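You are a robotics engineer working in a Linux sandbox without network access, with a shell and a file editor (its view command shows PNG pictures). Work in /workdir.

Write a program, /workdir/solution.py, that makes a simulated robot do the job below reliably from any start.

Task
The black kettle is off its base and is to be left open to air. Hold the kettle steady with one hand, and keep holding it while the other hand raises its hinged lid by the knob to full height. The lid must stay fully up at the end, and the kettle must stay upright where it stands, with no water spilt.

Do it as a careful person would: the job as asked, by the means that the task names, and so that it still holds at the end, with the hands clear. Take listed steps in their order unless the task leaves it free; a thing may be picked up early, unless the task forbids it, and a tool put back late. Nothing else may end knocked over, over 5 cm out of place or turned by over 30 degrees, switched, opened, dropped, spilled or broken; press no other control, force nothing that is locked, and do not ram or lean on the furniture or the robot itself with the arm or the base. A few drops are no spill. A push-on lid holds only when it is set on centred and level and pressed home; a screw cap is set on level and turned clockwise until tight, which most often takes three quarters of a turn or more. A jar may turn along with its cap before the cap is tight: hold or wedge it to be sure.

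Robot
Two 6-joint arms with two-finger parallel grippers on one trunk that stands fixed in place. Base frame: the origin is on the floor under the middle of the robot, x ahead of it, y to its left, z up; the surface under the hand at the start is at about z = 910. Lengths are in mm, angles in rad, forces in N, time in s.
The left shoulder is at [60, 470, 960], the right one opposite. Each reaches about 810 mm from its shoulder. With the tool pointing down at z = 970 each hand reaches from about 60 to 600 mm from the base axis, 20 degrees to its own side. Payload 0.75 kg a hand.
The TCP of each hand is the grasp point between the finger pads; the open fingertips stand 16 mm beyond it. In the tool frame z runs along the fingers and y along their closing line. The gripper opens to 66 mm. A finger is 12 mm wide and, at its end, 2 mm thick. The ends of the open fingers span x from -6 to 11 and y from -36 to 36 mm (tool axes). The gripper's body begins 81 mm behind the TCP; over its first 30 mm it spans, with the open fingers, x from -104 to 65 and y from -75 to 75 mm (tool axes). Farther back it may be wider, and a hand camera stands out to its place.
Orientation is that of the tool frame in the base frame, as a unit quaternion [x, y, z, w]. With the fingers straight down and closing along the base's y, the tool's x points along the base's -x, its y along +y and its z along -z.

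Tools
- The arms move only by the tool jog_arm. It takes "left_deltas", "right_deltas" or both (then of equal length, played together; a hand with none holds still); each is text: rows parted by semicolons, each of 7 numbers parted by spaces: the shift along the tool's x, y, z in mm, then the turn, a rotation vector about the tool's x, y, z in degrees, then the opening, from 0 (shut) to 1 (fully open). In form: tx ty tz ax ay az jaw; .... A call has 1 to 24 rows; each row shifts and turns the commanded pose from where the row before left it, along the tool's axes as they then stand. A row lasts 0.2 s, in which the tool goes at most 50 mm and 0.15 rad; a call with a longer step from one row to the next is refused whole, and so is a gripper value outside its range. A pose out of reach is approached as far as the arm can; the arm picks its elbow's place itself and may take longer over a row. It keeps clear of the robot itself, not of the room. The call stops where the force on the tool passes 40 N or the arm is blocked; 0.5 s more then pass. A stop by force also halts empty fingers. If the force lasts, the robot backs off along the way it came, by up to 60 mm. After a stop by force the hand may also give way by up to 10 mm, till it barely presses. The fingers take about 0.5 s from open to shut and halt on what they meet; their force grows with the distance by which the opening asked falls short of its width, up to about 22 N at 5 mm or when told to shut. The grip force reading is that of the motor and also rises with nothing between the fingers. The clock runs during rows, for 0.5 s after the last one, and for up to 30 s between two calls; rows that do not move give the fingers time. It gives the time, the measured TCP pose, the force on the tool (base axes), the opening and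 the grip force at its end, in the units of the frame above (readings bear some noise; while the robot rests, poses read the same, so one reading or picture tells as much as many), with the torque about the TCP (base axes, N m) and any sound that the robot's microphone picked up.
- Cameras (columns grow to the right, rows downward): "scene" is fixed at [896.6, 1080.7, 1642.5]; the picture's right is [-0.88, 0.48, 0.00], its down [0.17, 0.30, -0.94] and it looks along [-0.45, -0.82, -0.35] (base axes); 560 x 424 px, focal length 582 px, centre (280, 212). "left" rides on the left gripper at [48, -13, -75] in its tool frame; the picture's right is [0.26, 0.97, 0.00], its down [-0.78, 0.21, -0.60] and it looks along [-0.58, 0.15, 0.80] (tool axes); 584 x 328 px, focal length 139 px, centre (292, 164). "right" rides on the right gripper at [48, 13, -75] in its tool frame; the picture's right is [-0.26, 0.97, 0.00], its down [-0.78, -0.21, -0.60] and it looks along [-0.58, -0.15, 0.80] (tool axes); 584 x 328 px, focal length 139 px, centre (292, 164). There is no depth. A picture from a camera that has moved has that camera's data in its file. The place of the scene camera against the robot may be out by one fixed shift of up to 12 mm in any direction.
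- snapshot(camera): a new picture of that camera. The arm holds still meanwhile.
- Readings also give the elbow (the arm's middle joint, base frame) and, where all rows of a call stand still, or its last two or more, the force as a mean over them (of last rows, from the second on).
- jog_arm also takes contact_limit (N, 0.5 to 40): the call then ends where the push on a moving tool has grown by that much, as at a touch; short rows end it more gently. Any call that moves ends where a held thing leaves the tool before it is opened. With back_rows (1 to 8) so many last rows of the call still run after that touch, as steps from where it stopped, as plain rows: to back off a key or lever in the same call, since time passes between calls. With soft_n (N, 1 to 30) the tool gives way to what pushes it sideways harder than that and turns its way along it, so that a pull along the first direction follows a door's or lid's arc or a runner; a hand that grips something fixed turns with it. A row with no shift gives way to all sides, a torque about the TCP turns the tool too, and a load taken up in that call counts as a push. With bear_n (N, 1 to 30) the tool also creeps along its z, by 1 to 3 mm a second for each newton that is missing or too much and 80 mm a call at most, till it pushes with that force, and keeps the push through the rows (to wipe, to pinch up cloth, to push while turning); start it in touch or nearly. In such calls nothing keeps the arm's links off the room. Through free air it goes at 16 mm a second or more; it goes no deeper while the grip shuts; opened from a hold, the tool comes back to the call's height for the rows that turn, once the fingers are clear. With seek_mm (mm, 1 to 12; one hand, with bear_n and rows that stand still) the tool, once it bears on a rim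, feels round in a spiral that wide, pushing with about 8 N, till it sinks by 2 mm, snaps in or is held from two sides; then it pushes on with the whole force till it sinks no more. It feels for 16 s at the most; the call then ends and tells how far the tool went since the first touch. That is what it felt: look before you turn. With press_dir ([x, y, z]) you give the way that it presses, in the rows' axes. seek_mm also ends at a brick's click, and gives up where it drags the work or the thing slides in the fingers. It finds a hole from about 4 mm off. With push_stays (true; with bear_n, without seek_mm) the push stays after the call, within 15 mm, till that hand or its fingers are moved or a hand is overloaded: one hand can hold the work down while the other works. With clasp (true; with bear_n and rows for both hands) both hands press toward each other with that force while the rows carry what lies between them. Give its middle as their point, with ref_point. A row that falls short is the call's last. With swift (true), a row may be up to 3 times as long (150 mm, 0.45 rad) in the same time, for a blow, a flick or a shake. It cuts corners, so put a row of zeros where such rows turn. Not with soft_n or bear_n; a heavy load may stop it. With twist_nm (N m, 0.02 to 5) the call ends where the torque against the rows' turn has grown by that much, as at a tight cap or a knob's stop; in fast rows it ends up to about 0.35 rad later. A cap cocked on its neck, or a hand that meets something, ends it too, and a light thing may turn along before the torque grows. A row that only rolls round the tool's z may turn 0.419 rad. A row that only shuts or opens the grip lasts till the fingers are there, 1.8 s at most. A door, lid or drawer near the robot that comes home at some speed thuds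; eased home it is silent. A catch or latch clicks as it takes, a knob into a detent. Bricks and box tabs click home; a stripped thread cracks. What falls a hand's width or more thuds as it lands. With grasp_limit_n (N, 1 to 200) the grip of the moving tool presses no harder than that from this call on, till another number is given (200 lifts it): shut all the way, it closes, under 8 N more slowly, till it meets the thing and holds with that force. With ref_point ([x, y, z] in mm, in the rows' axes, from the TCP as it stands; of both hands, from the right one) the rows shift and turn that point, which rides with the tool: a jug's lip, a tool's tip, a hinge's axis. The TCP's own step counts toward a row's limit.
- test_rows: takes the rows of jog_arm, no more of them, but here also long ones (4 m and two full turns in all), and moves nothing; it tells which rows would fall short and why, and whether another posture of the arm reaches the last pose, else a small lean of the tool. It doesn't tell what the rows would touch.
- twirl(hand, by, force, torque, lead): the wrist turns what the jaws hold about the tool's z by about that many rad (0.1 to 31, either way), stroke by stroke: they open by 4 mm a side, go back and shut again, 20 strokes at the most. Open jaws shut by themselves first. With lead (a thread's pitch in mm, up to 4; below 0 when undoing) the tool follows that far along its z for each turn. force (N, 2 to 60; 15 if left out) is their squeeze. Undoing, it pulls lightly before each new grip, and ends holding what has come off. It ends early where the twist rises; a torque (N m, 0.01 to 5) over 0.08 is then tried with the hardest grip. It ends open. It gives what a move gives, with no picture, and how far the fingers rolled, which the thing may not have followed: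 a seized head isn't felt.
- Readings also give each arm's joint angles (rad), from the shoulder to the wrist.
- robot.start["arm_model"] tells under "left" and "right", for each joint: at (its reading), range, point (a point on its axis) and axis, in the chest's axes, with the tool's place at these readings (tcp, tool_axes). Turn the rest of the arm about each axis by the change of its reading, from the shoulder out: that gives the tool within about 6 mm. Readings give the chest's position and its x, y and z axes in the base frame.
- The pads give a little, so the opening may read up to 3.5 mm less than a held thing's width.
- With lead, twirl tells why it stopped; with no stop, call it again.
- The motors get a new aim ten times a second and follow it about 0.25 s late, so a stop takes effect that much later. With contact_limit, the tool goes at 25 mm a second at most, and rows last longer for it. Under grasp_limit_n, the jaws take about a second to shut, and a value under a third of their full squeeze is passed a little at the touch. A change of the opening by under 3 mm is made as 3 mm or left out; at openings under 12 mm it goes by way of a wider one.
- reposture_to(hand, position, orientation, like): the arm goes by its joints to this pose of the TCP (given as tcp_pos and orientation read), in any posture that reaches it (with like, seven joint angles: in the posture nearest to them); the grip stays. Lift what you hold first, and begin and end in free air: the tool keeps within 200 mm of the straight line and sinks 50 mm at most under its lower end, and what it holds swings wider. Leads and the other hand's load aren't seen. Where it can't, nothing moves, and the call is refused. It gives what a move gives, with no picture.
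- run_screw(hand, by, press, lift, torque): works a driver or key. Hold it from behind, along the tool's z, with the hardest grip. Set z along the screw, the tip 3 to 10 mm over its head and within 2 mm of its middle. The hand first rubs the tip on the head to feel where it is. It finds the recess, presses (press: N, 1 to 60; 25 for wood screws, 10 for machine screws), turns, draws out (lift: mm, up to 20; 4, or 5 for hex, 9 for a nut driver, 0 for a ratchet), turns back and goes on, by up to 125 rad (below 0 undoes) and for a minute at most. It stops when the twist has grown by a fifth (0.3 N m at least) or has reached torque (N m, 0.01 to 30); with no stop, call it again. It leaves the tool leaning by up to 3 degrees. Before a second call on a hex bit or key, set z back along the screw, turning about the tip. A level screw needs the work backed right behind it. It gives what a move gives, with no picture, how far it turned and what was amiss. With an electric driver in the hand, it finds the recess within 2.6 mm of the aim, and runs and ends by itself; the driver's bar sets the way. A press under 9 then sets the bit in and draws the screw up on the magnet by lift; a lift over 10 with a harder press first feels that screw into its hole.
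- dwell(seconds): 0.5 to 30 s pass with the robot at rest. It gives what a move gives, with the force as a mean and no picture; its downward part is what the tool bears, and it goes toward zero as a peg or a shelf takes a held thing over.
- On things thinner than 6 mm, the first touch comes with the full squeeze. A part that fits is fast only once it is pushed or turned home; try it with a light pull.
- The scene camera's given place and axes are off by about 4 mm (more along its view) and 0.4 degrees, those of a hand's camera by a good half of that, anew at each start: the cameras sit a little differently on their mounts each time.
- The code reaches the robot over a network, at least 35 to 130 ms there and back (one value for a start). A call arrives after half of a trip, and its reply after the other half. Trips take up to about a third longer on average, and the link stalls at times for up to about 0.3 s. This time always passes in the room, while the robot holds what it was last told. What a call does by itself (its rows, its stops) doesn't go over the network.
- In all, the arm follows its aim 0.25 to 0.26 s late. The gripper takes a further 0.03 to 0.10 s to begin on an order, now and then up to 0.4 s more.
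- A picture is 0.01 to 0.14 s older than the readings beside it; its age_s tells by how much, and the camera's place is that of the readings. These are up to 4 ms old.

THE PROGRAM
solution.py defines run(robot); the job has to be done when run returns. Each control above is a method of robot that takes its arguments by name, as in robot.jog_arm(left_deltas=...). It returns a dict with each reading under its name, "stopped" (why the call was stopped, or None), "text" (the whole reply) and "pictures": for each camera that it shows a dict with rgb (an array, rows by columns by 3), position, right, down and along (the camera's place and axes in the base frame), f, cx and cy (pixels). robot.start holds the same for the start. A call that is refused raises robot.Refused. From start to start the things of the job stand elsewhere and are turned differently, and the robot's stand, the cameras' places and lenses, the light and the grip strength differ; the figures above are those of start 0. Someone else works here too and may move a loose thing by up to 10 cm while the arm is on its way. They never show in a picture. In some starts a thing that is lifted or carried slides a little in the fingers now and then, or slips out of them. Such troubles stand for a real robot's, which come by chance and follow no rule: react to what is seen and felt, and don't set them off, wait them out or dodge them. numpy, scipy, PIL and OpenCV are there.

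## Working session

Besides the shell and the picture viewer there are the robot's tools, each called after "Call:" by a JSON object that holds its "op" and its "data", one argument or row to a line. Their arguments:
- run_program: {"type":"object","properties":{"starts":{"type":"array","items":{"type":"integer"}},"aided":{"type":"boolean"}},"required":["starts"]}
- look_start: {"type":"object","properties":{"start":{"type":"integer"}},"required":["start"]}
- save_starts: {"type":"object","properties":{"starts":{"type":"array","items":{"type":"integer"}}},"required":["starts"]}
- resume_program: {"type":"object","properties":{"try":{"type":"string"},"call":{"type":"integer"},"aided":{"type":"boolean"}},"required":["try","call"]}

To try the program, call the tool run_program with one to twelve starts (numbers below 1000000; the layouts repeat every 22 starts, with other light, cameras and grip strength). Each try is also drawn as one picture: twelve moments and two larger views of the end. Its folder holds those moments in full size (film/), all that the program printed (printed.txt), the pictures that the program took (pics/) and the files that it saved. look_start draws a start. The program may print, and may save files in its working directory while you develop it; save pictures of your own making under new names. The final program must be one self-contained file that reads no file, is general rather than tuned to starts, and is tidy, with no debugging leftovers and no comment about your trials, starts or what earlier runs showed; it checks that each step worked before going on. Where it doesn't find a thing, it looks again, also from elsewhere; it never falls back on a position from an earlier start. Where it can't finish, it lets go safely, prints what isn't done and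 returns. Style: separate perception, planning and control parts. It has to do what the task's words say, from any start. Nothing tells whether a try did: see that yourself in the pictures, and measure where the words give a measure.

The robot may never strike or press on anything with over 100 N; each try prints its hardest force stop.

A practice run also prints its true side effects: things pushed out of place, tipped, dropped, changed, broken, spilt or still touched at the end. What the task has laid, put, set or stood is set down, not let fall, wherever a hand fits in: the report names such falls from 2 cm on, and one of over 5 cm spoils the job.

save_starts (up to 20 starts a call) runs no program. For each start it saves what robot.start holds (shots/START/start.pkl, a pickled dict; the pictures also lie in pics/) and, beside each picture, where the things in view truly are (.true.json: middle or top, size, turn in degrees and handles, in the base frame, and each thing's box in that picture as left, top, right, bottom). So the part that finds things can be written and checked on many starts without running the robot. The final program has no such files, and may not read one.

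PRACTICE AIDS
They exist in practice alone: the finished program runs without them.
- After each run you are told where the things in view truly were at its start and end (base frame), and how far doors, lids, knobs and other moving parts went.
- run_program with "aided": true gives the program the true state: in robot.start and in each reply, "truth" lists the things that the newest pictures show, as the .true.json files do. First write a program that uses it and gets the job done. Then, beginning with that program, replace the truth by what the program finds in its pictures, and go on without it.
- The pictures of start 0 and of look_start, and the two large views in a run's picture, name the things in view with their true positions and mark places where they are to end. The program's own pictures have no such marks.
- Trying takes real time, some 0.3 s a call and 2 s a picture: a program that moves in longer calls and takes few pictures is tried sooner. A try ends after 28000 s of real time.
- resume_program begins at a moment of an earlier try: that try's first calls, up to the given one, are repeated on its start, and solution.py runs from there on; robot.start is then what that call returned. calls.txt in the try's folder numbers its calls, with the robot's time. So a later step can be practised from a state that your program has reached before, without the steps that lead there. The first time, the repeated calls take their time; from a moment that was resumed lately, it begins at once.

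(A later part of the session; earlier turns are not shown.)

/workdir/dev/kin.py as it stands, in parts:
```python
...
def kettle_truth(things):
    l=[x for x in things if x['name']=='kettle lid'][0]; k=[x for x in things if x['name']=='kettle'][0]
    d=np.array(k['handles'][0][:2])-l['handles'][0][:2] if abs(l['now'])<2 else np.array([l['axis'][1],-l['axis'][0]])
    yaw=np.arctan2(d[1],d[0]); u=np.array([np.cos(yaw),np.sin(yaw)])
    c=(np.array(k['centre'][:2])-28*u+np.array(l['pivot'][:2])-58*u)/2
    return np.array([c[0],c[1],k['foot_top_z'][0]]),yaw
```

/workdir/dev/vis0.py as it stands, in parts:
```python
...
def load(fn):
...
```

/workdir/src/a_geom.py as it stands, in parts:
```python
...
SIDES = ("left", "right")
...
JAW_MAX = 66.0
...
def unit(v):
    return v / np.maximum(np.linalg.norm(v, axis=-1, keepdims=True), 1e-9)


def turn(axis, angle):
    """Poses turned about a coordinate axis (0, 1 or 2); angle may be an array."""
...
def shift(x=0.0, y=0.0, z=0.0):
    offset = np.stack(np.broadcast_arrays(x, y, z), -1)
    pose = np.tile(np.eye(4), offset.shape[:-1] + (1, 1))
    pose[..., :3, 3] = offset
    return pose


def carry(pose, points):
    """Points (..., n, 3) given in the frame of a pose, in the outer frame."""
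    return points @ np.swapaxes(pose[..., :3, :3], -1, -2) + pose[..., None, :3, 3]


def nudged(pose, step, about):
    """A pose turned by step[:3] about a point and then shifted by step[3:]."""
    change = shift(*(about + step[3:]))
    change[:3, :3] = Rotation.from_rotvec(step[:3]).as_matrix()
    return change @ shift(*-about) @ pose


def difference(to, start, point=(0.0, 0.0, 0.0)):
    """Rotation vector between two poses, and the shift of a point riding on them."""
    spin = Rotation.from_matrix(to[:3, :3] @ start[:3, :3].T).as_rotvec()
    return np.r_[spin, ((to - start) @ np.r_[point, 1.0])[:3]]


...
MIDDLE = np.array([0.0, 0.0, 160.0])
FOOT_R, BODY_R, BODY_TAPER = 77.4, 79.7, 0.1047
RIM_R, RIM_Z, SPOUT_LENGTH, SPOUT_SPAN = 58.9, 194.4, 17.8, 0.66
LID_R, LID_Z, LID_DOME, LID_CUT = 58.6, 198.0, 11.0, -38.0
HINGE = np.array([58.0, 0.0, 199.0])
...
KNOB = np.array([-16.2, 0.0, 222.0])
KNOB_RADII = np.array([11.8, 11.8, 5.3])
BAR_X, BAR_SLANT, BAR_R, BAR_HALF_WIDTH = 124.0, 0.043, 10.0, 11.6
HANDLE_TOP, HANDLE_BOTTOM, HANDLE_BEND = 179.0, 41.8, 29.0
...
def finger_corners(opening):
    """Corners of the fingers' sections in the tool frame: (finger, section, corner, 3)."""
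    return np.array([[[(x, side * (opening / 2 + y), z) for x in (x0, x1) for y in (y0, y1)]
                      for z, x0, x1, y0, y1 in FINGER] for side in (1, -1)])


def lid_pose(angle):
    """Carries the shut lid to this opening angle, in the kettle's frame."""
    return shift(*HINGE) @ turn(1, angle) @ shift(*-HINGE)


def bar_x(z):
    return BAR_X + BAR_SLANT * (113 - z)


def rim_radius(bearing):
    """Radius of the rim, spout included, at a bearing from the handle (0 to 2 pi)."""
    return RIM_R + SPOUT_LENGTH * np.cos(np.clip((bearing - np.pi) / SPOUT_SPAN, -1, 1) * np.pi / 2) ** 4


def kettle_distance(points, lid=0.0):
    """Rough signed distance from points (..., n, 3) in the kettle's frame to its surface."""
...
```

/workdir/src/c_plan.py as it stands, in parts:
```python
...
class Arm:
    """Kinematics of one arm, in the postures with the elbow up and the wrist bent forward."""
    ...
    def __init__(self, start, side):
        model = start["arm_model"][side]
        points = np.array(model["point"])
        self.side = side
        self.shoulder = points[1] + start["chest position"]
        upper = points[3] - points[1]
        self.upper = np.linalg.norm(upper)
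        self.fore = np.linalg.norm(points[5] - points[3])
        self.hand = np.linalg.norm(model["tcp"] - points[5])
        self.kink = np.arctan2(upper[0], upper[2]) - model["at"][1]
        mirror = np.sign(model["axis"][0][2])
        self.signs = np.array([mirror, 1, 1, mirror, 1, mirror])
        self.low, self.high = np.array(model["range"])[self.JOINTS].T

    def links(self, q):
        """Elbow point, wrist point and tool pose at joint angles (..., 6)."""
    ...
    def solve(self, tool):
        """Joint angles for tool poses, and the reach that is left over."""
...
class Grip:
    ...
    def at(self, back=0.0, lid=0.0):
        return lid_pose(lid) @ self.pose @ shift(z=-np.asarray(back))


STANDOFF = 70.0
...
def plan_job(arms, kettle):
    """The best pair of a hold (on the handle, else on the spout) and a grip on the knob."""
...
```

```bash
cd /workdir; cat > src/b_see.py <<'E'
# ----------------------------------------------------------------------------
# Perception
# ----------------------------------------------------------------------------

BODY, HANDLE, RIM, LID, GRIP = range(5)


class View:
    """A picture with its camera, and a mask of the pixels that the robot does not cover."""

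    def __init__(self, picture):
        self.eye = np.array(picture["position"], float)
        self.axes = np.array([picture["right"], picture["down"], picture["along"]], float)
        self.focal = picture["f"]
        self.centre = np.array([picture["cx"], picture["cy"]]) - 0.5
        grey = np.asarray(picture["rgb"], np.float32).mean(2) / 255
        self.tone = cv2.GaussianBlur(np.sqrt(grey + 0.01), (0, 0), 0.7)
        self.free = np.ones(grey.shape, np.float32)

    def project(self, points):
        local = (points - self.eye) @ self.axes.T
        return self.centre + self.focal * local[..., :2] / np.maximum(local[..., 2:], 1.0)

    def sample(self, image, pixels):
        grid = pixels.astype(np.float32).reshape(-1, pixels.shape[-2], 2)
        return cv2.remap(image, grid, None, cv2.INTER_LINEAR).reshape(pixels.shape[:-1])

    def cover(self, points, margin):
        """Masks the hull of these points, widened by a margin in pixels."""
        hull = cv2.convexHull(np.clip(self.project(points), -4000, 4000).round().astype(np.int32))
        cv2.fillConvexPoly(self.free, hull, 0.0)
        cv2.polylines(self.free, [hull], True, 0.0, 2 * margin + 1)

    def cover_fingers(self, tool, opening, margin):
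        for finger in finger_corners(opening):
            for near, far in zip(finger, finger[1:]):
                self.cover(carry(tool, np.vstack([near, far])), margin)


def circle(count):
    angle = np.arange(count) * 2 * np.pi / count
    return np.stack([np.cos(angle), np.sin(angle), np.zeros(count)], -1)


def ring_outline(eye, centres, first, radii, slope=0.0):
    """Outline points and normals of a shape made of rings, each spanned by first and the y axis."""
    second = np.array([0.0, 1.0, 0.0])
    axis = np.cross(first, second)
    a, b, height = (((eye - centres) * v).sum(-1) for v in (first, second, axis))
    cosine = (radii - slope * height) / np.hypot(a, b)
    angle = (np.arctan2(b, a) + [[1], [-1]] * np.arccos(np.clip(cosine, -1, 1)))[..., None]
    radial = np.cos(angle) * first + np.sin(angle) * second
    seen = abs(cosine) < 1
    return ((centres + radii[:, None] * radial)[:, seen].reshape(-1, 3),
            unit(radial + slope * axis)[:, seen].reshape(-1, 3))


def ellipsoid_outline(eye, centre, radii, count):
    toward = (eye - centre) / radii
    distance = np.linalg.norm(toward)
    first = unit(np.cross(toward, [0.01, 0.02, 1.0]))
    frame = np.array([first, np.cross(unit(toward), first), unit(toward)])
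    sphere = toward / distance ** 2 + np.sqrt(max(1 - distance ** -2, 0)) * circle(count) @ frame
    return centre + sphere * radii, unit(sphere / radii)


def edge_outline(eye, points, tangents, outward):
    normals = unit(np.cross(tangents, points - eye))
    return points, normals * np.sign((normals * outward).sum(-1, keepdims=True))


def handle_rings():
    """Centres of the handle's cross-sections, and the outward direction at each."""
    top, bottom, inner = HANDLE_TOP - HANDLE_BEND, HANDLE_BOTTOM + HANDLE_BEND, -HANDLE_BEND
    quarter = np.linspace(0, np.pi / 2, 6)
    rows = ([(x, top, 0) for x in np.linspace(inner - 26, inner - 6, 4)] + [(inner, top, a) for a in quarter]
            + [(inner, z, np.pi / 2) for z in np.linspace(top - 7, bottom + 7, 10)]
            + [(inner, bottom, a + np.pi / 2) for a in quarter] + [(inner - x, bottom, np.pi) for x in (7, 14)])
    x, z, angle = np.array(rows).T
    outward = np.stack([np.sin(angle), 0 * x, np.cos(angle)], -1)
    centres = np.stack([x, 0 * x, z], -1) + HANDLE_BEND * outward
    centres[:, 0] += bar_x(centres[:, 2])
    return centres, outward


def outline(eye, lid=0.0):
    """The kettle's edges that show from a point in its frame: points, outward normals and parts."""
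    up = np.array([0.0, 0.0, 1.0])
    heights = np.linspace(18, 186, 20)
    pieces = [(BODY, *ring_outline(eye, heights[:, None] * up, np.array([1.0, 0, 0]),
                                   BODY_R - BODY_TAPER * heights, BODY_TAPER))]
    radial = circle(48)
    radial = radial[(radial @ eye) > FOOT_R]
    pieces.append((BODY, *edge_outline(eye, FOOT_R * radial + up, np.cross(up, radial), radial - up)))

    centres, outward = handle_rings()
    widen = np.array([1, BAR_HALF_WIDTH / BAR_R, 1])
    points, normals = ring_outline(eye / widen, centres, outward, np.full(len(centres), BAR_R))
    pieces.append((HANDLE, points * widen, unit(normals / widen)))

    rim = circle(72) * rim_radius(np.arange(72) * 2 * np.pi / 72)[:, None] + RIM_Z * up
    tangents = np.roll(rim, -1, 0) - np.roll(rim, 1, 0)
    outward = unit(np.cross(tangents, up))
    facing = (unit(eye - rim) * outward).sum(-1) > 0.2
    pieces.append((RIM, *edge_outline(eye, rim[facing], tangents[facing], outward[facing])))

    raised = lid_pose(lid)
    lid_eye = carry(lid_pose(-lid), eye[None])[0]
    points, normals = ellipsoid_outline(lid_eye, LID_Z * up, np.array([LID_R, LID_R, LID_DOME]), 56)
    real = (points[:, 0] > LID_CUT) & (points[:, 2] > LID_Z - 2.5)
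    across = np.linspace(-0.9, 0.9, 11) * np.sqrt(LID_R ** 2 - LID_CUT ** 2)
    crest = LID_Z + LID_DOME * np.sqrt(1 - (across ** 2 + LID_CUT ** 2) / LID_R ** 2)
    cut = np.stack([np.full(11, LID_CUT), across, crest if lid_eye[2] > RIM_Z else np.full(11, RIM_Z + 2)], -1)
    for part, (points, normals) in ((LID, (points[real], normals[real])),
                                    (LID, edge_outline(lid_eye, cut, np.gradient(cut, axis=0), [-1, 0, 0])),
                                    (GRIP, ellipsoid_outline(lid_eye, KNOB, KNOB_RADII, 16))):
        pieces.append((part, carry(raised, points), normals @ raised[:3, :3].T))

    parts = np.concatenate([np.full(len(piece[1]), piece[0]) for piece in pieces])
    points, normals = (np.vstack([piece[i] for piece in pieces]) for i in (1, 2))
    rays = unit(eye - points)[:, None] * (3 + np.arange(17)[:, None] ** 1.9)
    hidden = kettle_distance(points[:, None] + rays, lid).min(1) < -1.5
    backed = kettle_distance((points + 2 * normals)[:, None] - rays, lid).min(1) < 0
    shown = ~hidden & (~backed | (parts == RIM) | (parts == GRIP))
    return points[shown], normals[shown], parts[shown]


@dataclass
class Edges:
    """The kettle's outline laid over a picture, with the picture's edge strength across each point."""
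    points: np.ndarray
    parts: np.ndarray
    pixels: np.ndarray
    normals: np.ndarray
    offsets: np.ndarray
    strength: np.ndarray
    usable: np.ndarray


def trace(view, kettle, lid, reach):
    """Dark-to-light steps (bright lines for the rim) within some pixels of the expected outline."""
    points, normals, parts = outline(carry(np.linalg.inv(kettle), view.eye[None])[0], lid)
    pixels = view.project(carry(kettle, points))
    normals = unit(view.project(carry(kettle, points + 0.5 * normals)) - pixels)
    offsets = np.arange(-reach - 3, reach + 3.1, 0.5)
    line = pixels[:, None] + normals[:, None] * offsets[:, None]
    along = normals[:, None, ::-1] * [1, -1]
    tone = sum(view.sample(view.tone, line + k * along) for k in (-1, 0, 1)) / 3
    free = view.sample(view.free, line) > 0.99
    step = tone[:, 8:-4] - tone[:, 4:-8]
    strength = np.maximum(step, -0.3 * step)
    strength[parts == GRIP] = 1.5 * abs(step[parts == GRIP])
    inner, outer = tone[:, :-12], tone[:, 12:]
    ridge = tone[:, 6:-6] - 0.5 * np.maximum(inner, outer) - 0.25 * (inner + outer)
    strength[parts == RIM] = np.maximum(ridge[parts == RIM], 0)
    strength *= free[:, 3:-9] & free[:, 9:-3]
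    usable = free[:, abs(offsets) <= 2].all(1)
    return Edges(points, parts, pixels, normals, offsets[6:-6], strength, usable)


def nearest_peaks(edges, reach):
    """Offset and weight of the best edge across each outline point."""
    before, peak, after = edges.strength[:, :-2], edges.strength[:, 1:-1], edges.strength[:, 2:]
    offsets = edges.offsets[1:-1] + 0.25 * (before - after) / np.minimum(before - 2 * peak + after, -1e-6)
    peak = peak * ((peak >= before) & (peak > after) & (before > 0) & (after > 0) & (peak > 0.025))
    best = np.argmax(peak * np.exp(-0.5 * (edges.offsets[1:-1] / (0.8 * reach)) ** 2), 1)
    rows = np.arange(len(best))
    weights = np.clip(peak[rows, best] / 0.12, 0, 1)
    return np.where(weights > 0, offsets[rows, best], 0), weights


def doubt(kettle, pivot, tilt, offset, slide=0.0, yaw=0.0):
    """Information matrix of a kettle pose as one camera sees it.

    The camera may be tilted about a pivot and offset; the kettle may have slid and turned.
    """
    lever = np.vstack([np.eye(3), np.cross(np.eye(3), carry(kettle, MIDDLE[None])[0] - pivot).T])
    own = np.square([0, 0, np.radians(yaw), np.hypot(offset, slide), np.hypot(offset, slide), offset])
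    return np.linalg.inv(lever @ lever.T * np.radians(tilt) ** 2 + np.diag(own))


def align(view, start, expected, information, lid=0.0, reaches=(10, 7, 5, 3, 3, 2)):
    """Moves a kettle pose till its outline lies on the picture's edges, held back toward the expected one."""
    pose = start
    for reach in reaches:
        edges = trace(view, pose, lid, reach)
        offsets, weights = nearest_peaks(edges, reach)
        goal = edges.pixels + edges.normals * offsets[:, None]
        spread = max(0.4 * reach, 0.7)
        for _ in range(3):
            middle = carry(pose, MIDDLE[None])[0]
            trials = np.array([pose] + [nudged(pose, step, middle) for step in 1e-4 * np.eye(6)])
            misses = ((view.project(carry(trials, edges.points)) - goal) * edges.normals).sum(-1)
            slopes = (misses[1:] - misses[0]) / 1e-4
            weighted = slopes * 0.5 * weights / (1 + (misses[0] / spread) ** 2) ** 2 / min(spread, 2) ** 2
            pull = information @ difference(pose, expected, MIDDLE)
            pose = nudged(pose, -np.linalg.solve(weighted @ slopes.T + information,
                                                 weighted @ misses[0] + pull), middle)
    return pose


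E
cat > src/d_ctl.py <<'E'
# ----------------------------------------------------------------------------
# Control
# ----------------------------------------------------------------------------

class Rig:
    """The robot with its latest readings."""

    def __init__(self, robot):
        self.robot = robot
        self.readings = robot.start
        self.hands = {side: Hand(self, side) for side in SIDES}
        self.arms = {side: hand.arm for side, hand in self.hands.items()}

    def look(self, camera):
        view = View(self.robot.snapshot(camera=camera)["pictures"][camera])
        if camera in SIDES:
            view.cover_fingers(self.hands[camera].pose, self.hands[camera].width, 2)
        return view


class Hand:
    """One arm, moved by absolute poses. It keeps track of the commanded pose, which the soft arm trails."""

    def __init__(self, rig, side):
        self.rig, self.side = rig, side
        self.arm = Arm(rig.readings, side)
        self.command = self.pose
        self.jaw = JAW_MAX

    def read(self, name):
        return self.rig.readings[f"{self.side}_{name}"]

    @property
    def pose(self):
        pose = shift(*self.read("tcp_pos"))
        pose[:3, :3] = Rotation.from_quat(self.read("orientation")).as_matrix()
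        return pose

    @property
    def joints(self):
        return np.array(self.read("joint angles"))[Arm.JOINTS] * self.arm.signs

    @property
    def width(self):
        return self.read("gripper_width")

    def follow(self, poses, pace=30.0, **options):
        """Commands these poses in turn, at most pace mm a row; False if the robot stopped on the way."""
        rows, last = [], self.command
        for pose in poses:
            change = difference(pose, last)
            count = int(max(np.linalg.norm(change[3:]) / pace, np.linalg.norm(change[:3]) / 0.12)) + 1
            for _ in range(count):
                to = nudged(last, change / count, last[:3, 3])
                step = difference(np.linalg.inv(last) @ to, np.eye(4))
                numbers = [*step[3:], *np.degrees(step[:3]), self.jaw / JAW_MAX]
                rows.append(" ".join(f"{number:.4f}" for number in numbers))
                last = to
        for first in range(0, len(rows), 24):
            deltas = {f"{self.side}_deltas": ";".join(rows[first:first + 24])}
            self.rig.readings = self.rig.robot.jog_arm(**deltas, **options)
            if self.rig.readings["stopped"]:
                self.command = self.pose
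                return False
        self.command = last
        return True

    def move(self, target, pace=10.0, **options):
        """Goes straight to a pose, allowing for the present lag behind the command."""
        return self.follow([nudged(target, difference(self.command, self.pose), target[:3, 3])], pace, **options)

    def settle(self, target, tolerance=1.2, tries=6):
        """Corrects the command till the tool rests at a pose; returns the distance that is left."""
        for _ in range(tries):
            if np.linalg.norm(difference(target, self.pose)[3:]) < tolerance or not self.move(target):
                break
        return np.linalg.norm(difference(target, self.pose)[3:])

    def set_jaw(self, opening, **options):
        self.jaw = opening
        self.follow([self.command], **options)

    def travel(self, route):
        """Follows a path of joint angles."""
        return self.follow(self.arm.links(route)[2])


E
cat > dev/hook.py <<'E'
import pickle,sys,os
sys.path.insert(0,'/workdir/dev')
from kin import kettle_truth
np.set_printoptions(precision=1,suppress=True,linewidth=200)
class Rec:
    def __init__(s,robot): s._r=robot; s.start=robot.start; s.Refused=robot.Refused; s.log=[('start',{},robot.start)]
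    def __getattr__(s,n):
        def f(**k):
            r=getattr(s._r,n)(**k); s.log.append((n,k,r))
            if r.get('stopped'): print('   STOPPED',n,r['stopped'])
            return r
        return f
    def save(s): pickle.dump(s.log,open('log.pkl','wb'))
def truth_of(r):
    t=r['truth']; return t if isinstance(t,list) else t['things']
def true_pose(r):
    c,yaw=kettle_truth(truth_of(r)); return shift(*c)@turn(2,yaw)
def desc(g):
    z=g.pose[:3,2]
    return f"{g.side} {g.part} b={np.degrees(np.arctan2(-z[1],-z[0])):.0f} p={np.degrees(np.arcsin(-z[2])):.0f} cam={'up' if g.pose[2,0]>0 else 'dn'} c={g.cost:.1f}"
E
cat > dev/exp3.py <<'E'
def run(robot):
    robot=Rec(robot)
    try: go(robot)
    finally: robot.save()
def go(robot):
    rig=Rig(robot); K=true_pose(robot.start)
    hold,lift=plan_job(rig.arms,K); print(desc(hold),'|',desc(lift))
    def tr():
        r=robot.snapshot(camera='scene'); T=truth_of(r)
        l=[x for x in T if x['name']=='kettle lid']; k=[x for x in T if x['name']=='kettle']
        return (l[0]['now'] if l else None, (k[0]['centre'],k[0]['yaw'],k[0]['tilt']) if k else None)
    def take(g):
        h=rig.hands[g.side]
        up=shift(z=70)@K@g.at(110); q1,sp=h.arm.solve(up)
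        if sp<5: up=shift(z=30)@K@g.at(90); q1,sp=h.arm.solve(up)
        t=np.linspace(0,1,16)[1:,None]
        h.travel(np.vstack([h.joints+t*(q1-h.joints),q1+t[2::3]*(g.path[0]-q1)]))
        print(g.part,'arrive',difference(h.pose,K@g.at(STANDOFF))[3:],h.joints-g.path[0])
        h.set_jaw(g.opening)
        E=K
        for back in (STANDOFF,25,0):
            left=h.settle(E@g.at(back),2 if back else 1.0)
            v=rig.look(g.side)
            E2=align(v,E,E,doubt(E,h.pose[:3,3],3.5 if back==STANDOFF else 1.2,4 if back==STANDOFF else 2),reaches=(20,20,14,10,7,5,3,3,2) if back==STANDOFF else (7,5,3,2))
            d=difference(E2,E,g.pose[:3,3]); print(back,'left',round(left,1),'update',np.degrees(d[:3]),d[3:],'lag',difference(h.command,h.pose)[3:],h.read('wrist_force')); E=E2
        h.settle(E@g.at(0),1.0)
        p=h.pose; h.set_jaw(0); h.follow([h.command]*2)
        print('closed',h.width,h.read('finger_force'),difference(h.pose,p)[3:],h.read('wrist_force'),tr()); rig.look(g.side)
        return h,E
    hh,Eh=take(hold)
    lh,El=take(lift)
    grip=np.linalg.inv(El)@lh.pose; lag=difference(lh.command,lh.pose)
    for a in (4,8,12,20,30,40,50,60,70,78,82,86,90):
        T=El@lid_pose(np.radians(a))@grip
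        ok=lh.follow([nudged(T,lag,T[:3,3])],5)
        p=carry(np.linalg.inv(El)@lh.pose@np.linalg.inv(grip),KNOB[None])[0]-HINGE
        print(a,'ang',round(np.degrees(np.arctan2(p[2],-p[0])-np.arctan2(23,74.2)),1),'r',round(np.hypot(p[0],p[2]),1),'v',round(p[1],1),'w',lh.width,'F',np.array(lh.read('wrist_force'))@K[:3,:3],'hold',np.array(hh.read('wrist_force'))@K[:3,:3],hh.width,tr())
        if a in(40,82): rig.look('left'); rig.look('right')
        if not ok: break
    lh.set_jaw(lift.opening); print('open',tr()); rig.look(lift.side)
    lh.move(lh.pose@shift(z=-70)); print('back',tr()); rig.look(lift.side); rig.look(hold.side)
    robot.dwell(seconds=5); print('dwell',tr())
    hh.set_jaw(hold.opening); hh.move(hh.pose@shift(z=-70)); print('end',tr()); rig.look(hold.side)
E
cat > dev/mk.sh <<'E'
#!/bin/bash
cd /workdir; cat src/a_geom.py src/b_see.py src/c_plan.py src/d_ctl.py dev/hook.py $1 > solution.py
E
chmod +x dev/mk.sh; dev/mk.sh dev/exp3.py
```

```text
(no output)
```

Call:
{"op": "run_program", "data": {
  "starts": [13],
  "aided": true
}}

```text
start 13: the program ran to its end; ended at 67 s after 81 calls; force stops 0; side effects: none; picture: runs/007_start13/film.png
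truly, at the start (base frame, mm): kettle middle [400.0, -61.0, 1008.0], turned 113.0 degrees; kettle lid middle [410.0, -87.0, 1109.0], turned to -0.0 degrees (shut 0.0, open 82.0); sugar canister lid middle [550.0, -510.0, 1065.0], turned -90.0 degrees; green dish middle [450.0, -347.0, 933.0], turned -90.0 degrees; sugar canister middle [550.0, -510.0, 990.0], turned -90.0 degrees; plastic packer middle [610.0, -650.0, 912.0], turned -80.0 degrees
truly, at the end (base frame, mm): kettle middle [397.0, -62.0, 1008.0], turned 112.0 degrees; kettle lid middle [389.0, -42.0, 1166.0], turned to 81.7 degrees (shut 0.0, open 82.0); kettle switch middle [478.0, -4.0, 932.0], turned to 0.0 degrees (shut 0.0, open 14.0); green dish middle [450.0, -347.0, 933.0], turned -90.0 degrees
truly, parts that move: kettle lid turns from 0 (shut) to 82 (open) degrees: -0 at the start, -0 to 82 on the way, 81.7 at the end; kettle switch turns from 0 (shut) to 14 (open) degrees: -0 at the start, -0 to -0 on the way, 0 at the end
-3.  -5.5 -4.6] lag [-3.1 -1.6 -3. ] [2.3, -0.1, 4.6]
25 left 1.9 update [-0.1 -0.1  0.7] [-0.2 -0.1  0.6] lag [ 2.1 -1.6  3.2] [-10.2, 9.1, 0.4]
0 left 0.6 update [ 0.2 -0.   0.2] [0.4 0.1 0.2] lag [ 1.9 -2.8  4.1] [-5.8, 7.6, 1.6]
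closed 21.6 24.0 [ 0.9 -0.3 -0.3] [-4.9, 7.4, 1.4] (-0.0, ([399.0, -61.0, 1008.0], 114.0, 0))
knob arrive [-3.1  2.   0.9] [ 0.  0. -0. -0.  0.  0.]
70.0 left 1.3 update [-2.1 -1.6 -1.3] [ 3.7 -3.7  0.1] lag [ 2.2 -2.1  2.3] [-1.3, 2.1, 3.6]
25 left 1.8 update [-0.1 -0.3  0.2] [ 0.6  1.4 -0.6] lag [1.9 1.2 1.9] [-2.5, -9.1, -0.8]
0 left 4.1 update [ 1.  -0.7  0.2] [-1.3  1.1 -1.1] lag [-2.  -2.5  8.5] [1.7, 3.1, -0.7]
closed 22.8 23.8 [-0.5 -0.2  0.4] [3.1, 2.2, -1.8] (0.0, ([399.0, -62.0, 1008.0], 114.0, 0))
4 ang 1.3 r 78.0 v 4.6 w 22.8 F [-12.9  12.   -8.8] hold [2.3 2.3 0.8] 21.3 (0.9, ([396.0, -63.0, 1008.0], 113.0, 0))
8 ang 12.5 r 80.0 v 4.0 w 23.1 F [-8.7  8.5 -8.5] hold [1.6 2.2 0.2] 21.3 (11.8, ([396.0, -63.0, 1008.0], 113.0, 0))
12 ang 17.3 r 80.5 v 4.9 w 22.8 F [-9.5  6.6 -8. ] hold [2.2 2.6 1. ] 21.3 (16.2, ([396.0, -64.0, 1008.0], 112.0, 0))
20 ang 25.6 r 81.2 v 5.1 w 22.8 F [-10.2   8.6  -8.1] hold [1.  2.4 1.2] 21.3 (24.6, ([396.0, -64.0, 1008.0], 112.0, 0))
30 ang 34.9 r 82.0 v 4.8 w 22.8 F [-9.9  8.  -7.7] hold [-0.9  2.   0.8] 21.3 (34.1, ([396.0, -64.0, 1008.0], 112.0, 0))
40 ang 44.3 r 82.7 v 4.5 w 22.8 F [-10.9   7.8  -7.6] hold [-0.   1.7  0.6] 21.3 (43.5, ([397.0, -64.0, 1008.0], 112.0, 0))
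50 ang 53.1 r 83.2 v 4.4 w 22.8 F [-12.    9.4  -8.3] hold [0.4 1.6 0.7] 21.3 (52.7, ([397.0, -64.0, 1008.0], 112.0, 0))
60 ang 62.1 r 83.4 v 4.0 w 22.8 F [-11.7  11.2  -6.9] hold [0.7 1.2 0.6] 21.3 (61.7, ([397.0, -64.0, 1008.0], 112.0, 0))
70 ang 71.3 r 83.8 v 4.4 w 22.8 F [-14.2  10.6  -7.2] hold [0.8 0.9 1.2] 21.3 (70.1, ([397.0, -63.0, 1008.0], 112.0, 0))
78 ang 77.0 r 84.1 v 3.2 w 22.5 F [-8.1  7.5 -3.1] hold [0.7 0.4 1.8] 21.0 (75.9, ([397.0, -63.0, 1008.0], 112.0, 0))
82 ang 80.6 r 84.3 v 3.0 w 22.5 F [-7.1  5.5 -1.7] hold [ 0.7 -0.4  1.3] 21.0 (79.5, ([397.0, -63.0, 1008.0], 112.0, 0))
86 ang 83.4 r 84.3 v 2.9 w 22.2 F [-0.   1.5  0.2] hold [2.4 1.3 1.8] 21.0 (82.0, ([397.0, -63.0, 1008.0], 112.0, 0))
90 ang 84.6 r 84.4 v 1.8 w 21.9 F [-6.   3.8 -1. ] hold [ 2.2 -0.   0.8] 21.0 (82.0, ([398.0, -62.0, 1008.0], 112.0, 0))
open (81.7, ([397.0, -62.0, 1008.0], 112.0, 0))
back (81.7, ([397.0, -62.0, 1008.0], 112.0, 0))
dwell (81.7, ([397.0, -62.0, 1008.0], 112.0, 0))
end (81.7, ([397.0, -62.0, 1008.0], 112.0, 0))
```

View /workdir/runs/007_start13/film.png

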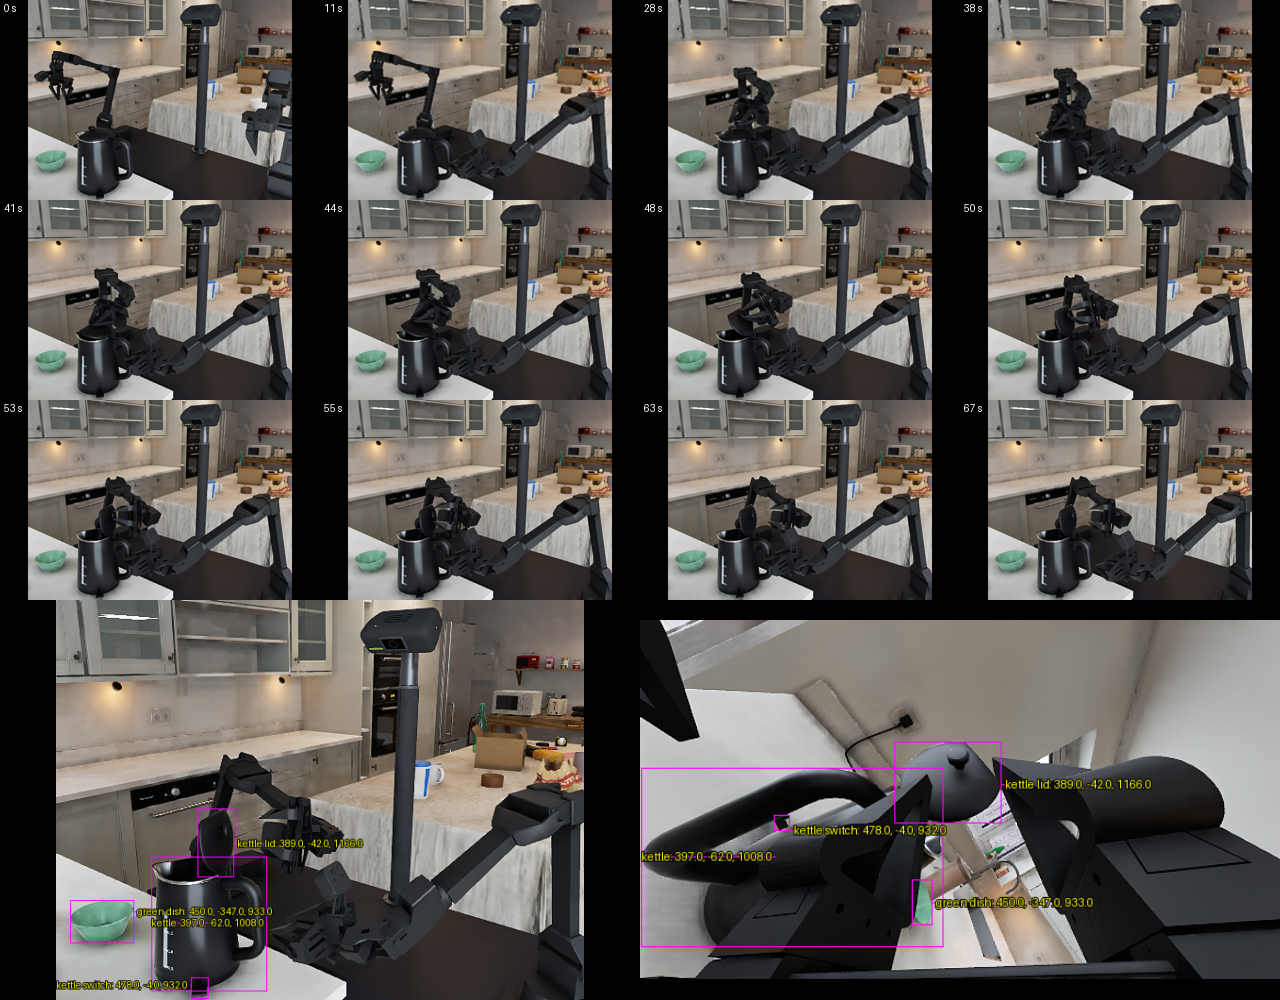

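Call:
{"op": "run_program", "data": {
  "starts": [19],
  "aided": true
}}

```text
start 19: the program ran to its end; ended at 77 s after 84 calls; force stops 0; side effects: none; picture: runs/008_start19/film.png
truly, at the start (base frame, mm): kettle middle [458.0, -13.0, 1008.0], turned 30.0 degrees; kettle lid middle [434.0, -27.0, 1109.0], turned to -0.0 degrees (shut 0.0, open 82.0); sugar canister lid middle [550.0, -510.0, 1065.0], turned -90.0 degrees; sugar canister middle [550.0, -510.0, 990.0], turned -90.0 degrees; green dish middle [450.0, -294.0, 933.0], turned -90.0 degrees; plastic packer middle [610.0, -650.0, 912.0], turned -80.0 degrees
truly, at the end (base frame, mm): kettle middle [458.0, -12.0, 1008.0], turned 31.0 degrees; kettle lid middle [434.0, -26.0, 1112.0], turned to 2.8 degrees (shut 0.0, open 82.0); kettle switch middle [528.0, -82.0, 932.0], turned to 0.0 degrees (shut 0.0, open 14.0); green dish middle [450.0, -294.0, 933.0], turned -90.0 degrees; kettle base plug middle [888.0, -26.0, 1150.0], turned -90.0 degrees; kettle base cord middle [821.0, -80.0, 959.0]
truly, parts that move: kettle lid turns from 0 (shut) to 82 (open) degrees: -0 at the start, -0 to 50.9 on the way, 2.8 at the end; kettle switch turns from 0 (shut) to 14 (open) degrees: -0 at the start, -0 to -0 on the way, 0 at the end
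right spout b=180 p=44 cam=dn c=2.7 | left knob b=72 p=25 cam=up c=0.2
spout arrive [-2.9  1.8 -0.6] [ 0.  0. -0. -0.  0.  0.]
70.0 left 1.3 update [-1.1  2.6 -6. ] [ 4.1 -7.8 -6.7] lag [-1.  -3.8 17.6] [2.2, 7.1, -0.7]
25 left 1.9 update [ 0.6 -0.2  0.1] [-0.   0.2  2.3] lag [0.9 1.2 2.1] [-5.1, -14.3, -6.2]
0 left 2.6 update [ 0.2 -0.   0.1] [0.1 0.4 0.7] lag [ -2.5  -1.7 -16.1] [6.5, 9.5, 17.4]
closed 7.6 21.8 [ 2.  -1.9  1.9] [2.3, -5.2, 17.3] (-0.0, ([458.0, -13.0, 1008.0], 30.0, 0))
knob arrive [-0.4  1.7 -0. ] [ 0. -0.  0.  0.  0.  0.]
70.0 left 0.8 update [ 1.1 -3.  -2.2] [-1.7  0.1 -3.5] lag [ 1.7 -1.   4.4] [-11.4, 8.9, -5.9]
25 left 1.1 update [-0.3 -0.5 -0.2] [-0.2 -0.4  0.9] lag [ 1.2 -1.8  5. ] [-10.3, 12.9, -3.7]
0 left 5.9 update [ 0.   0.  -0.2] [0.  0.  1.1] lag [-2.9  3.9 19.7] [3.9, -2.4, -1.3]
closed 22.8 22.3 [1.  0.9 0.3] [2.3, -5.0, -1.0] (0.1, ([458.0, -13.0, 1008.0], 30.0, 0))
4 ang 5.6 r 78.7 v 1.6 w 22.1 F [-2.8  2.9 -8.9] hold [-0.5 -3.5 18. ] 7.4 (4.6, ([457.0, -12.0, 1009.0], 30.0, 1))
8 ang 14.3 r 79.6 v 3.3 w 21.4 F [-3.8  8.  -8.9] hold [-1.3 -2.3 18.7] 7.4 (12.7, ([457.0, -11.0, 1009.0], 31.0, 1))
12 ang 20.0 r 79.7 v 5.0 w 21.4 F [ -5.3  16.5 -10.2] hold [-0.9 -2.1 18.9] 7.1 (18.5, ([456.0, -10.0, 1010.0], 31.0, 1))
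20 ang 28.5 r 79.3 v 5.4 w 21.4 F [ -6.2  16.9 -11.7] hold [-1.9 -2.4 19.2] 7.1 (26.6, ([456.0, -10.0, 1010.0], 31.0, 1))
30 ang 37.5 r 78.5 v 4.7 w 21.2 F [ -7.7  17.8 -11.8] hold [-1.5 -2.  18.9] 7.1 (35.3, ([457.0, -10.0, 1010.0], 31.0, 1))
40 ang 46.6 r 77.6 v 4.6 w 20.7 F [ -7.5  19.3 -12.4] hold [-1.3 -3.4 19. ] 7.1 (43.9, ([457.0, -10.0, 1010.0], 31.0, 1))
50 ang 54.4 r 76.9 v 3.9 w 20.2 F [ -9.6  20.8 -14.5] hold [-1.9 -4.2 18.2] 7.4 (50.9, ([457.0, -11.0, 1009.0], 31.0, 1))
   STOPPED jog_arm stopped in row 3 (left hand): the held thing left the tool; the commanded pose is now the measured one
60 ang 61.2 r 96.7 v 4.2 w 0.0 F [-0.6  2.1 -1.3] hold [6.2 3.4 3.4] 6.9 (2.8, ([458.0, -12.0, 1008.0], 31.0, 0))
open (2.8, ([458.0, -12.0, 1008.0], 31.0, 0))
back (2.8, ([458.0, -12.0, 1008.0], 31.0, 0))
dwell (2.8, ([458.0, -12.0, 1008.0], 31.0, 0))
end (2.8, ([458.0, -12.0, 1008.0], 31.0, 0))
```

```bash
cd /workdir; cat > dev/lib.py <<'E'
import sys,pickle,json,time,glob
sys.path.insert(0,'/workdir/dev')
exec(''.join(open(f'/workdir/src/{n}.py').read() for n in('a_geom','b_see','c_plan','d_ctl')))
from kin import kettle_truth
from PIL import Image, ImageDraw
np.set_printoptions(precision=1,suppress=True,linewidth=220)
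def rpose(r,s):
    P=shift(*r[s+'_tcp_pos']); P[:3,:3]=Rotation.from_quat(r[s+'_orientation']).as_matrix(); return P
def getlog(n): return pickle.load(open(glob.glob(f'/workdir/runs/{int(n):03d}_*/log.pkl')[0],'rb'))
def truthK(s):
    c,yaw=kettle_truth(json.load(open(f'/workdir/shots/{s%22}/pics/000_scene.true.json'))['things']); return shift(*c)@turn(2,yaw)
def sheet(ims,fn='/workdir/dev/m.png',cols=4):
    w,h=ims[0].size; W=Image.new('RGB',(w*cols,h*((len(ims)+cols-1)//cols)))
    for k,i in enumerate(ims): W.paste(i,((k%cols)*w,(k//cols)*h))
    W.save(fn)
def bright(rgb,g=0.6): return Image.fromarray((255*(rgb/255.)**g).astype(np.uint8))
E
cat > dev/trk.py <<'E'
exec(open('/workdir/dev/lib.py').read())
log=getlog(sys.argv[1]); side=sys.argv[2]; a,b=int(sys.argv[3]),int(sys.argv[4])
cmd=rpose(log[0][2],side); arm=Arm(log[0][2],side); prev=cmd
for i,(n,k,r) in enumerate(log):
    if n=='jog_arm' and side+'_deltas' in k:
        c0=cmd
        for row in k[side+'_deltas'].split(';'):
            v=np.array(row.split(),float); D=shift(*v[:3]); D[:3,:3]=Rotation.from_rotvec(np.radians(v[3:6])).as_matrix(); cmd=cmd@D
        P=rpose(r,side)
        if a<=i<=b: print(i,r['time'],len(k[side+'_deltas'].split(';')),'dcmd',difference(cmd,c0)[3:],'dmeas',difference(P,prev)[3:],'lag',difference(cmd,P)[3:],'qlag',1000*(arm.solve(cmd)[0]-arm.solve(P)[0]).round(3),'F',r[side+'_wrist_force'])
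        prev=P
        if r['stopped']: cmd=P
E
python3 dev/trk.py 8 right 0 32; python3 dev/trk.py 8 left 0 62
```

```text
1 5.9 24 dcmd [ 18.4 378.7  13.5] dmeas [ 14.4 380.2  14.5] lag [ 4.  -1.5 -1. ] qlag [-15.  -3.   8.  12. -18.  -5.] F [0.5, 4.0, 6.5]
2 6.8 1 dcmd [  3.3   0.7 -20.6] dmeas [  4.5   1.  -22.2] lag [ 2.9 -1.8  0.6] qlag [-16.  -7.   5.  21. -16. -12.] F [0.8, 5.3, 6.7]
3 7.8 1 dcmd [0. 0. 0.] dmeas [ 1.1 -0.3 -1.9] lag [ 1.8 -1.5  2.5] qlag [-13.  -7.  -1.  21.  -9. -13.] F [0.5, 4.4, 5.8]
4 8.6 1 dcmd [ 1.8 -1.5  2.5] dmeas [ 1.  -1.5 -2.2] lag [ 2.5 -1.5  7.1] qlag [-14. -12.  -4.  18. -16. -15.] F [-4.2, -6.0, -6.1]
5 9.4 1 dcmd [ 0.8 -0.   4.7] dmeas [1.5 1.4 1.2] lag [ 1.8 -2.9 10.6] qlag [-10. -17.  -6.   8.  -9.  -8.] F [-0.4, 1.6, -1.3]
6 10.2 1 dcmd [-0.7 -1.4  3.5] dmeas [ 1.2 -0.5  0.9] lag [-0.2 -3.8 13.2] qlag [ -6. -22.  -9.   9.  -2.  -5.] F [1.4, 0.8, -5.0]
7 11.0 1 dcmd [-1.9 -0.9  2.6] dmeas [-0.1  0.   0.4] lag [-2.  -4.8 15.4] qlag [ -2. -27. -10.   8.   5.  -0.] F [4.9, 8.6, 1.3]
8 11.8 1 dcmd [-1.8 -0.9  2.2] dmeas [-2.  -0.9 -0.2] lag [-1.9 -4.8 17.7] qlag [ -4. -30. -13.  12.   2.  -7.] F [3.5, 2.9, -5.8]
9 12.7 1 dcmd [ 0.2 -0.   2.4] dmeas [-0.7 -1.   2.5] lag [-1.  -3.8 17.6] qlag [ -6. -27. -15.  14.  -3. -13.] F [2.2, 7.1, -0.7]
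11 14.6 6 dcmd [ 33.   11.2 -37.2] dmeas [ 28.    6.2 -23.4] lag [4.  1.2 3.8] qlag [-11.   5. -17.  13.  -5.  -6.] F [-6.3, -11.3, -5.1]
12 15.7 2 dcmd [  5.    5.  -13.8] dmeas [  6.2   4.8 -12.1] lag [2.8 1.4 2.1] qlag [ -7.   5. -13.   9.  -3.  -2.] F [-8.0, -13.4, -6.1]
13 16.6 1 dcmd [-1.2  0.2 -1.7] dmeas [ 0.7  0.4 -1.6] lag [0.9 1.2 2.1] qlag [-4.  1. -7.  9. -4. -3.] F [-5.1, -14.3, -6.2]
15 17.9 3 dcmd [ 13.7   7.  -16.1] dmeas [ 12.6   8.8 -10.8] lag [ 2.  -0.6 -3.2] qlag [-8.  3.  5.  9. -8. -6.] F [-0.7, 1.7, 6.7]
16 18.9 1 dcmd [ 1.1 -1.8 -5.3] dmeas [ 2.5 -1.  -2.5] lag [ 0.6 -1.4 -5.9] qlag [ -9.   4.   5.  22.   0. -12.] F [-0.6, 1.5, 7.0]
17 19.7 1 dcmd [-1.4 -0.8 -2.8] dmeas [-0.1 -0.2 -0.3] lag [-0.7 -2.1 -8.4] qlag [-8.  6.  5. 29.  9. -9.] F [-1.4, -0.2, 6.6]
18 20.5 1 dcmd [-1.3 -0.6 -2.5] dmeas [-0.6 -0.5  0.1] lag [ -1.3  -2.2 -10.9] qlag [-6.  9.  9. 26. 11. -5.] F [-1.0, -3.0, 4.6]
19 21.3 1 dcmd [-0.7 -0.1 -2.6] dmeas [-0.1 -0.3  0.1] lag [ -1.9  -2.  -13.6] qlag [-3. 11. 14. 19. 10.  0.] F [-0.2, -1.1, 8.1]
20 22.1 1 dcmd [-0.6  0.2 -2.7] dmeas [ 0.  -0.1 -0.1] lag [ -2.5  -1.7 -16.1] qlag [-2. 13. 17. 21.  9. -7.] F [6.5, 9.5, 17.4]
22 23.1 1 dcmd [-0.5  0.7 -1.9] dmeas [0.  0.  0.1] lag [ -3.   -1.1 -18.1] qlag [ -2.  16.  19.  26.   7. -11.] F [5.4, 6.0, 16.2]
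23 23.9 1 dcmd [-0.5  0.7 -2. ] dmeas [ 0.  -0.1 -0.2] lag [ -3.6  -0.3 -19.8] qlag [ -3.  17.  20.  34.   4. -12.] F [2.0, 4.4, 16.7]
24 24.7 1 dcmd [-0.5  0.8 -1.8] dmeas [-0.1  0.  -0.1] lag [ -4.    0.5 -21.5] qlag [ -5.  19.  21.  43.   1. -13.] F [1.8, 0.8, 15.0]
25 26.0 1 dcmd [-0.4  0.8 -1.7] dmeas [-0.2  0.  -0.1] lag [ -4.3   1.3 -23. ] qlag [ -2.  23.  21.  39.   0. -13.] F [2.2, 2.4, 18.6]
26 26.8 1 dcmd [-0.2  0.8 -1.6] dmeas [0.2 0.4 0. ] lag [ -4.7   1.7 -24.6] qlag [  0.  26.  21.  34.   3. -13.] F [5.0, 6.8, 22.3]
27 27.7 1 dcmd [-0.4  0.4 -1.6] dmeas [0.1 0.  0. ] lag [ -5.2   2.  -26.2] qlag [  4.  29.  22.  28.   7. -10.] F [4.2, 3.3, 19.9]
28 28.9 1 dcmd [0. 0. 0.] dmeas [ 2.1 -2.   1.9] lag [ -7.3   4.  -28.1] qlag [  8.  32.  22.  32.   7. -18.] F [1.7, -3.3, 16.4]
29 29.9 2 dcmd [0. 0. 0.] dmeas [-0.1  0.1  0. ] lag [ -7.2   3.9 -28.1] qlag [  7.  33.  20.  36.   9. -22.] F [2.3, -5.2, 17.3]
32 35.6 24 dcmd [ 108.3 -336.3   69.7] dmeas [ 107.4 -334.1   65.6] lag [ 0.9 -2.2  4.1] qlag [  2.   4.  -9. -17.  -6.  -0.] F [-10.4, 8.4, -8.3]
33 38.2 10 dcmd [  -3.6 -100.4  -63.2] dmeas [  -3.1 -100.9  -59.2] lag [ 0.4 -1.7  0. ] qlag [-2.  4. -4. -5. -3. -9.] F [2.1, -0.1, 5.8]
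34 39.2 1 dcmd [0. 0. 0.] dmeas [-0.4 -0.3 -2.4] lag [ 0.8 -1.4  2.4] qlag [  1.   4.  -5. -16.  -2.   7.] F [-1.6, 2.7, 2.6]
35 40.0 1 dcmd [ 0.8 -1.4  2.4] dmeas [-0.1 -1.1  0.2] lag [ 1.7 -1.8  4.7] qlag [  2.   4.  -9. -22.  -4.  10.] F [-9.6, 8.0, -3.7]
36 40.8 1 dcmd [ 0.9 -0.3  2.2] dmeas [ 0.9 -1.1  2.5] lag [ 1.7 -1.   4.4] qlag [  3.   2.  -5. -23.  -7.   8.] F [-11.4, 8.9, -5.9]
38 42.7 5 dcmd [  6.9 -39.1 -22.6] dmeas [  7.3 -38.3 -23.2] lag [ 1.2 -1.8  5. ] qlag [  1.   4. -14. -14.   0.   8.] F [-10.3, 12.9, -3.7]
40 44.0 3 dcmd [  3.7 -23.3  -9.2] dmeas [  5.3 -23.1 -10.4] lag [-0.4 -2.   6.2] qlag [ -1.   0.  -9. -21.  -3.   7.] F [-11.0, 13.9, -3.7]
41 44.8 1 dcmd [-1.6 -0.2  1.2] dmeas [-0.5 -1.   1.7] lag [-1.6 -1.3  5.8] qlag [ -2.  -5.   1. -24.  -8.  11.] F [-3.8, 6.5, 0.6]
42 45.8 1 dcmd [-1.1  0.8 -0.5] dmeas [-0.3 -0.7  0.2] lag [-2.4  0.2  5.1] qlag [ -2. -11.  10. -18.  -9.   9.] F [5.1, -3.3, 5.6]
43 46.6 1 dcmd [-0.8  1.5 -0.7] dmeas [-0.9 -0.1 -4.9] lag [-2.3  1.8  9.3] qlag [ -1. -18.   8. -11.  -7.   3.] F [7.9, -4.8, 5.7]
44 47.4 1 dcmd [0.1 1.6 4.2] dmeas [ 0.1  0.2 -0.4] lag [-2.4  3.2 13.9] qlag [  0. -25.   6.  -7.  -7.   0.] F [1.9, -2.8, -2.1]
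45 48.3 1 dcmd [-0.   1.4  4.6] dmeas [ 0.5  0.6 -1.2] lag [-2.9  3.9 19.7] qlag [  2. -31.   2. -14.  -5.   6.] F [3.9, -2.4, -1.3]
47 49.2 1 dcmd [-0.5  0.8  6.9] dmeas [0.4 0.  1.6] lag [-3.9  4.7 25. ] qlag [  4. -36.  -4. -19.   3.  10.] F [-1.7, -1.1, -6.5]
48 50.1 1 dcmd [-0.9  0.8  5.3] dmeas [-1.6 -0.6  4.4] lag [-3.2  6.1 25.9] qlag [  7. -38.  -1. -25.   2.  16.] F [1.0, -3.5, -4.9]
49 51.0 1 dcmd [0.7 1.4 0.9] dmeas [1.  0.9 0.8] lag [-3.5  6.6 26. ] qlag [  6. -42.   5. -23.  -4.  11.] F [1.9, -3.3, -5.7]
50 52.0 1 dcmd [0. 0. 0.] dmeas [1.1 0.9 0.3] lag [-4.6  5.7 25.7] qlag [  4. -42.   6. -27.  -4.  15.] F [1.9, -4.5, -1.5]
51 53.0 2 dcmd [0. 0. 0.] dmeas [-0.1  0.   0. ] lag [-4.5  5.7 25.7] qlag [  4. -42.   6. -27.  -4.  15.] F [2.3, -5.0, -1.0]
54 54.2 2 dcmd [1.5 0.8 5. ] dmeas [0.4 2.2 7.3] lag [-3.5  4.3 23.4] qlag [  4. -32.  -4. -23.   0.  12.] F [-3.9, 1.1, -8.9]
56 55.4 2 dcmd [1.8 1.  4.9] dmeas [ 2.9  3.6 11. ] lag [-4.6  1.7 17.2] qlag [  1. -20.  -7. -22.   8.   6.] F [-7.3, 5.1, -8.9]
58 56.6 2 dcmd [2.1 1.1 4.7] dmeas [2.9 3.5 6.7] lag [-5.4 -0.6 15.2] qlag [ -0. -12.  -9. -36.  10.  14.] F [-12.8, 11.7, -10.2]
60 58.0 3 dcmd [5.  2.7 8.9] dmeas [6.7 4.1 8.5] lag [-7.1 -2.  15.6] qlag [ -5. -12. -11. -30.   8.   2.] F [-13.8, 11.6, -11.7]
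62 59.3 3 dcmd [7.7 4.1 9.8] dmeas [9.1 3.9 7.2] lag [-8.5 -1.8 18.2] qlag [ -7. -17.  -5. -42.   4.   7.] F [-15.5, 11.7, -11.8]
```

```bash
cd /workdir; cat > dev/pics.py <<'E'
exec(open('/workdir/dev/lib.py').read())
log=getlog(sys.argv[1]); cams=sys.argv[2].split(','); sel=eval(sys.argv[3]); ims=[]
for i,(n,k,r) in enumerate(log):
    if n=='snapshot' and k['camera'] in cams:
        rgb=r['pictures'][k['camera']]['rgb']; im=bright(rgb)
        im=im.crop((152,30,432,240)).resize((480,360),Image.BICUBIC) if k['camera']!='scene' else im.resize((480,360))
        ImageDraw.Draw(im).text((3,3),f"{len(ims)} #{i} {k['camera']}",fill=(255,0,0)); ims.append(im)
print(len(ims)); sheet([ims[j] for j in sel if j<len(ims)])
E
python3 dev/pics.py 8 left,right "range(12)"
```

```text
14
```

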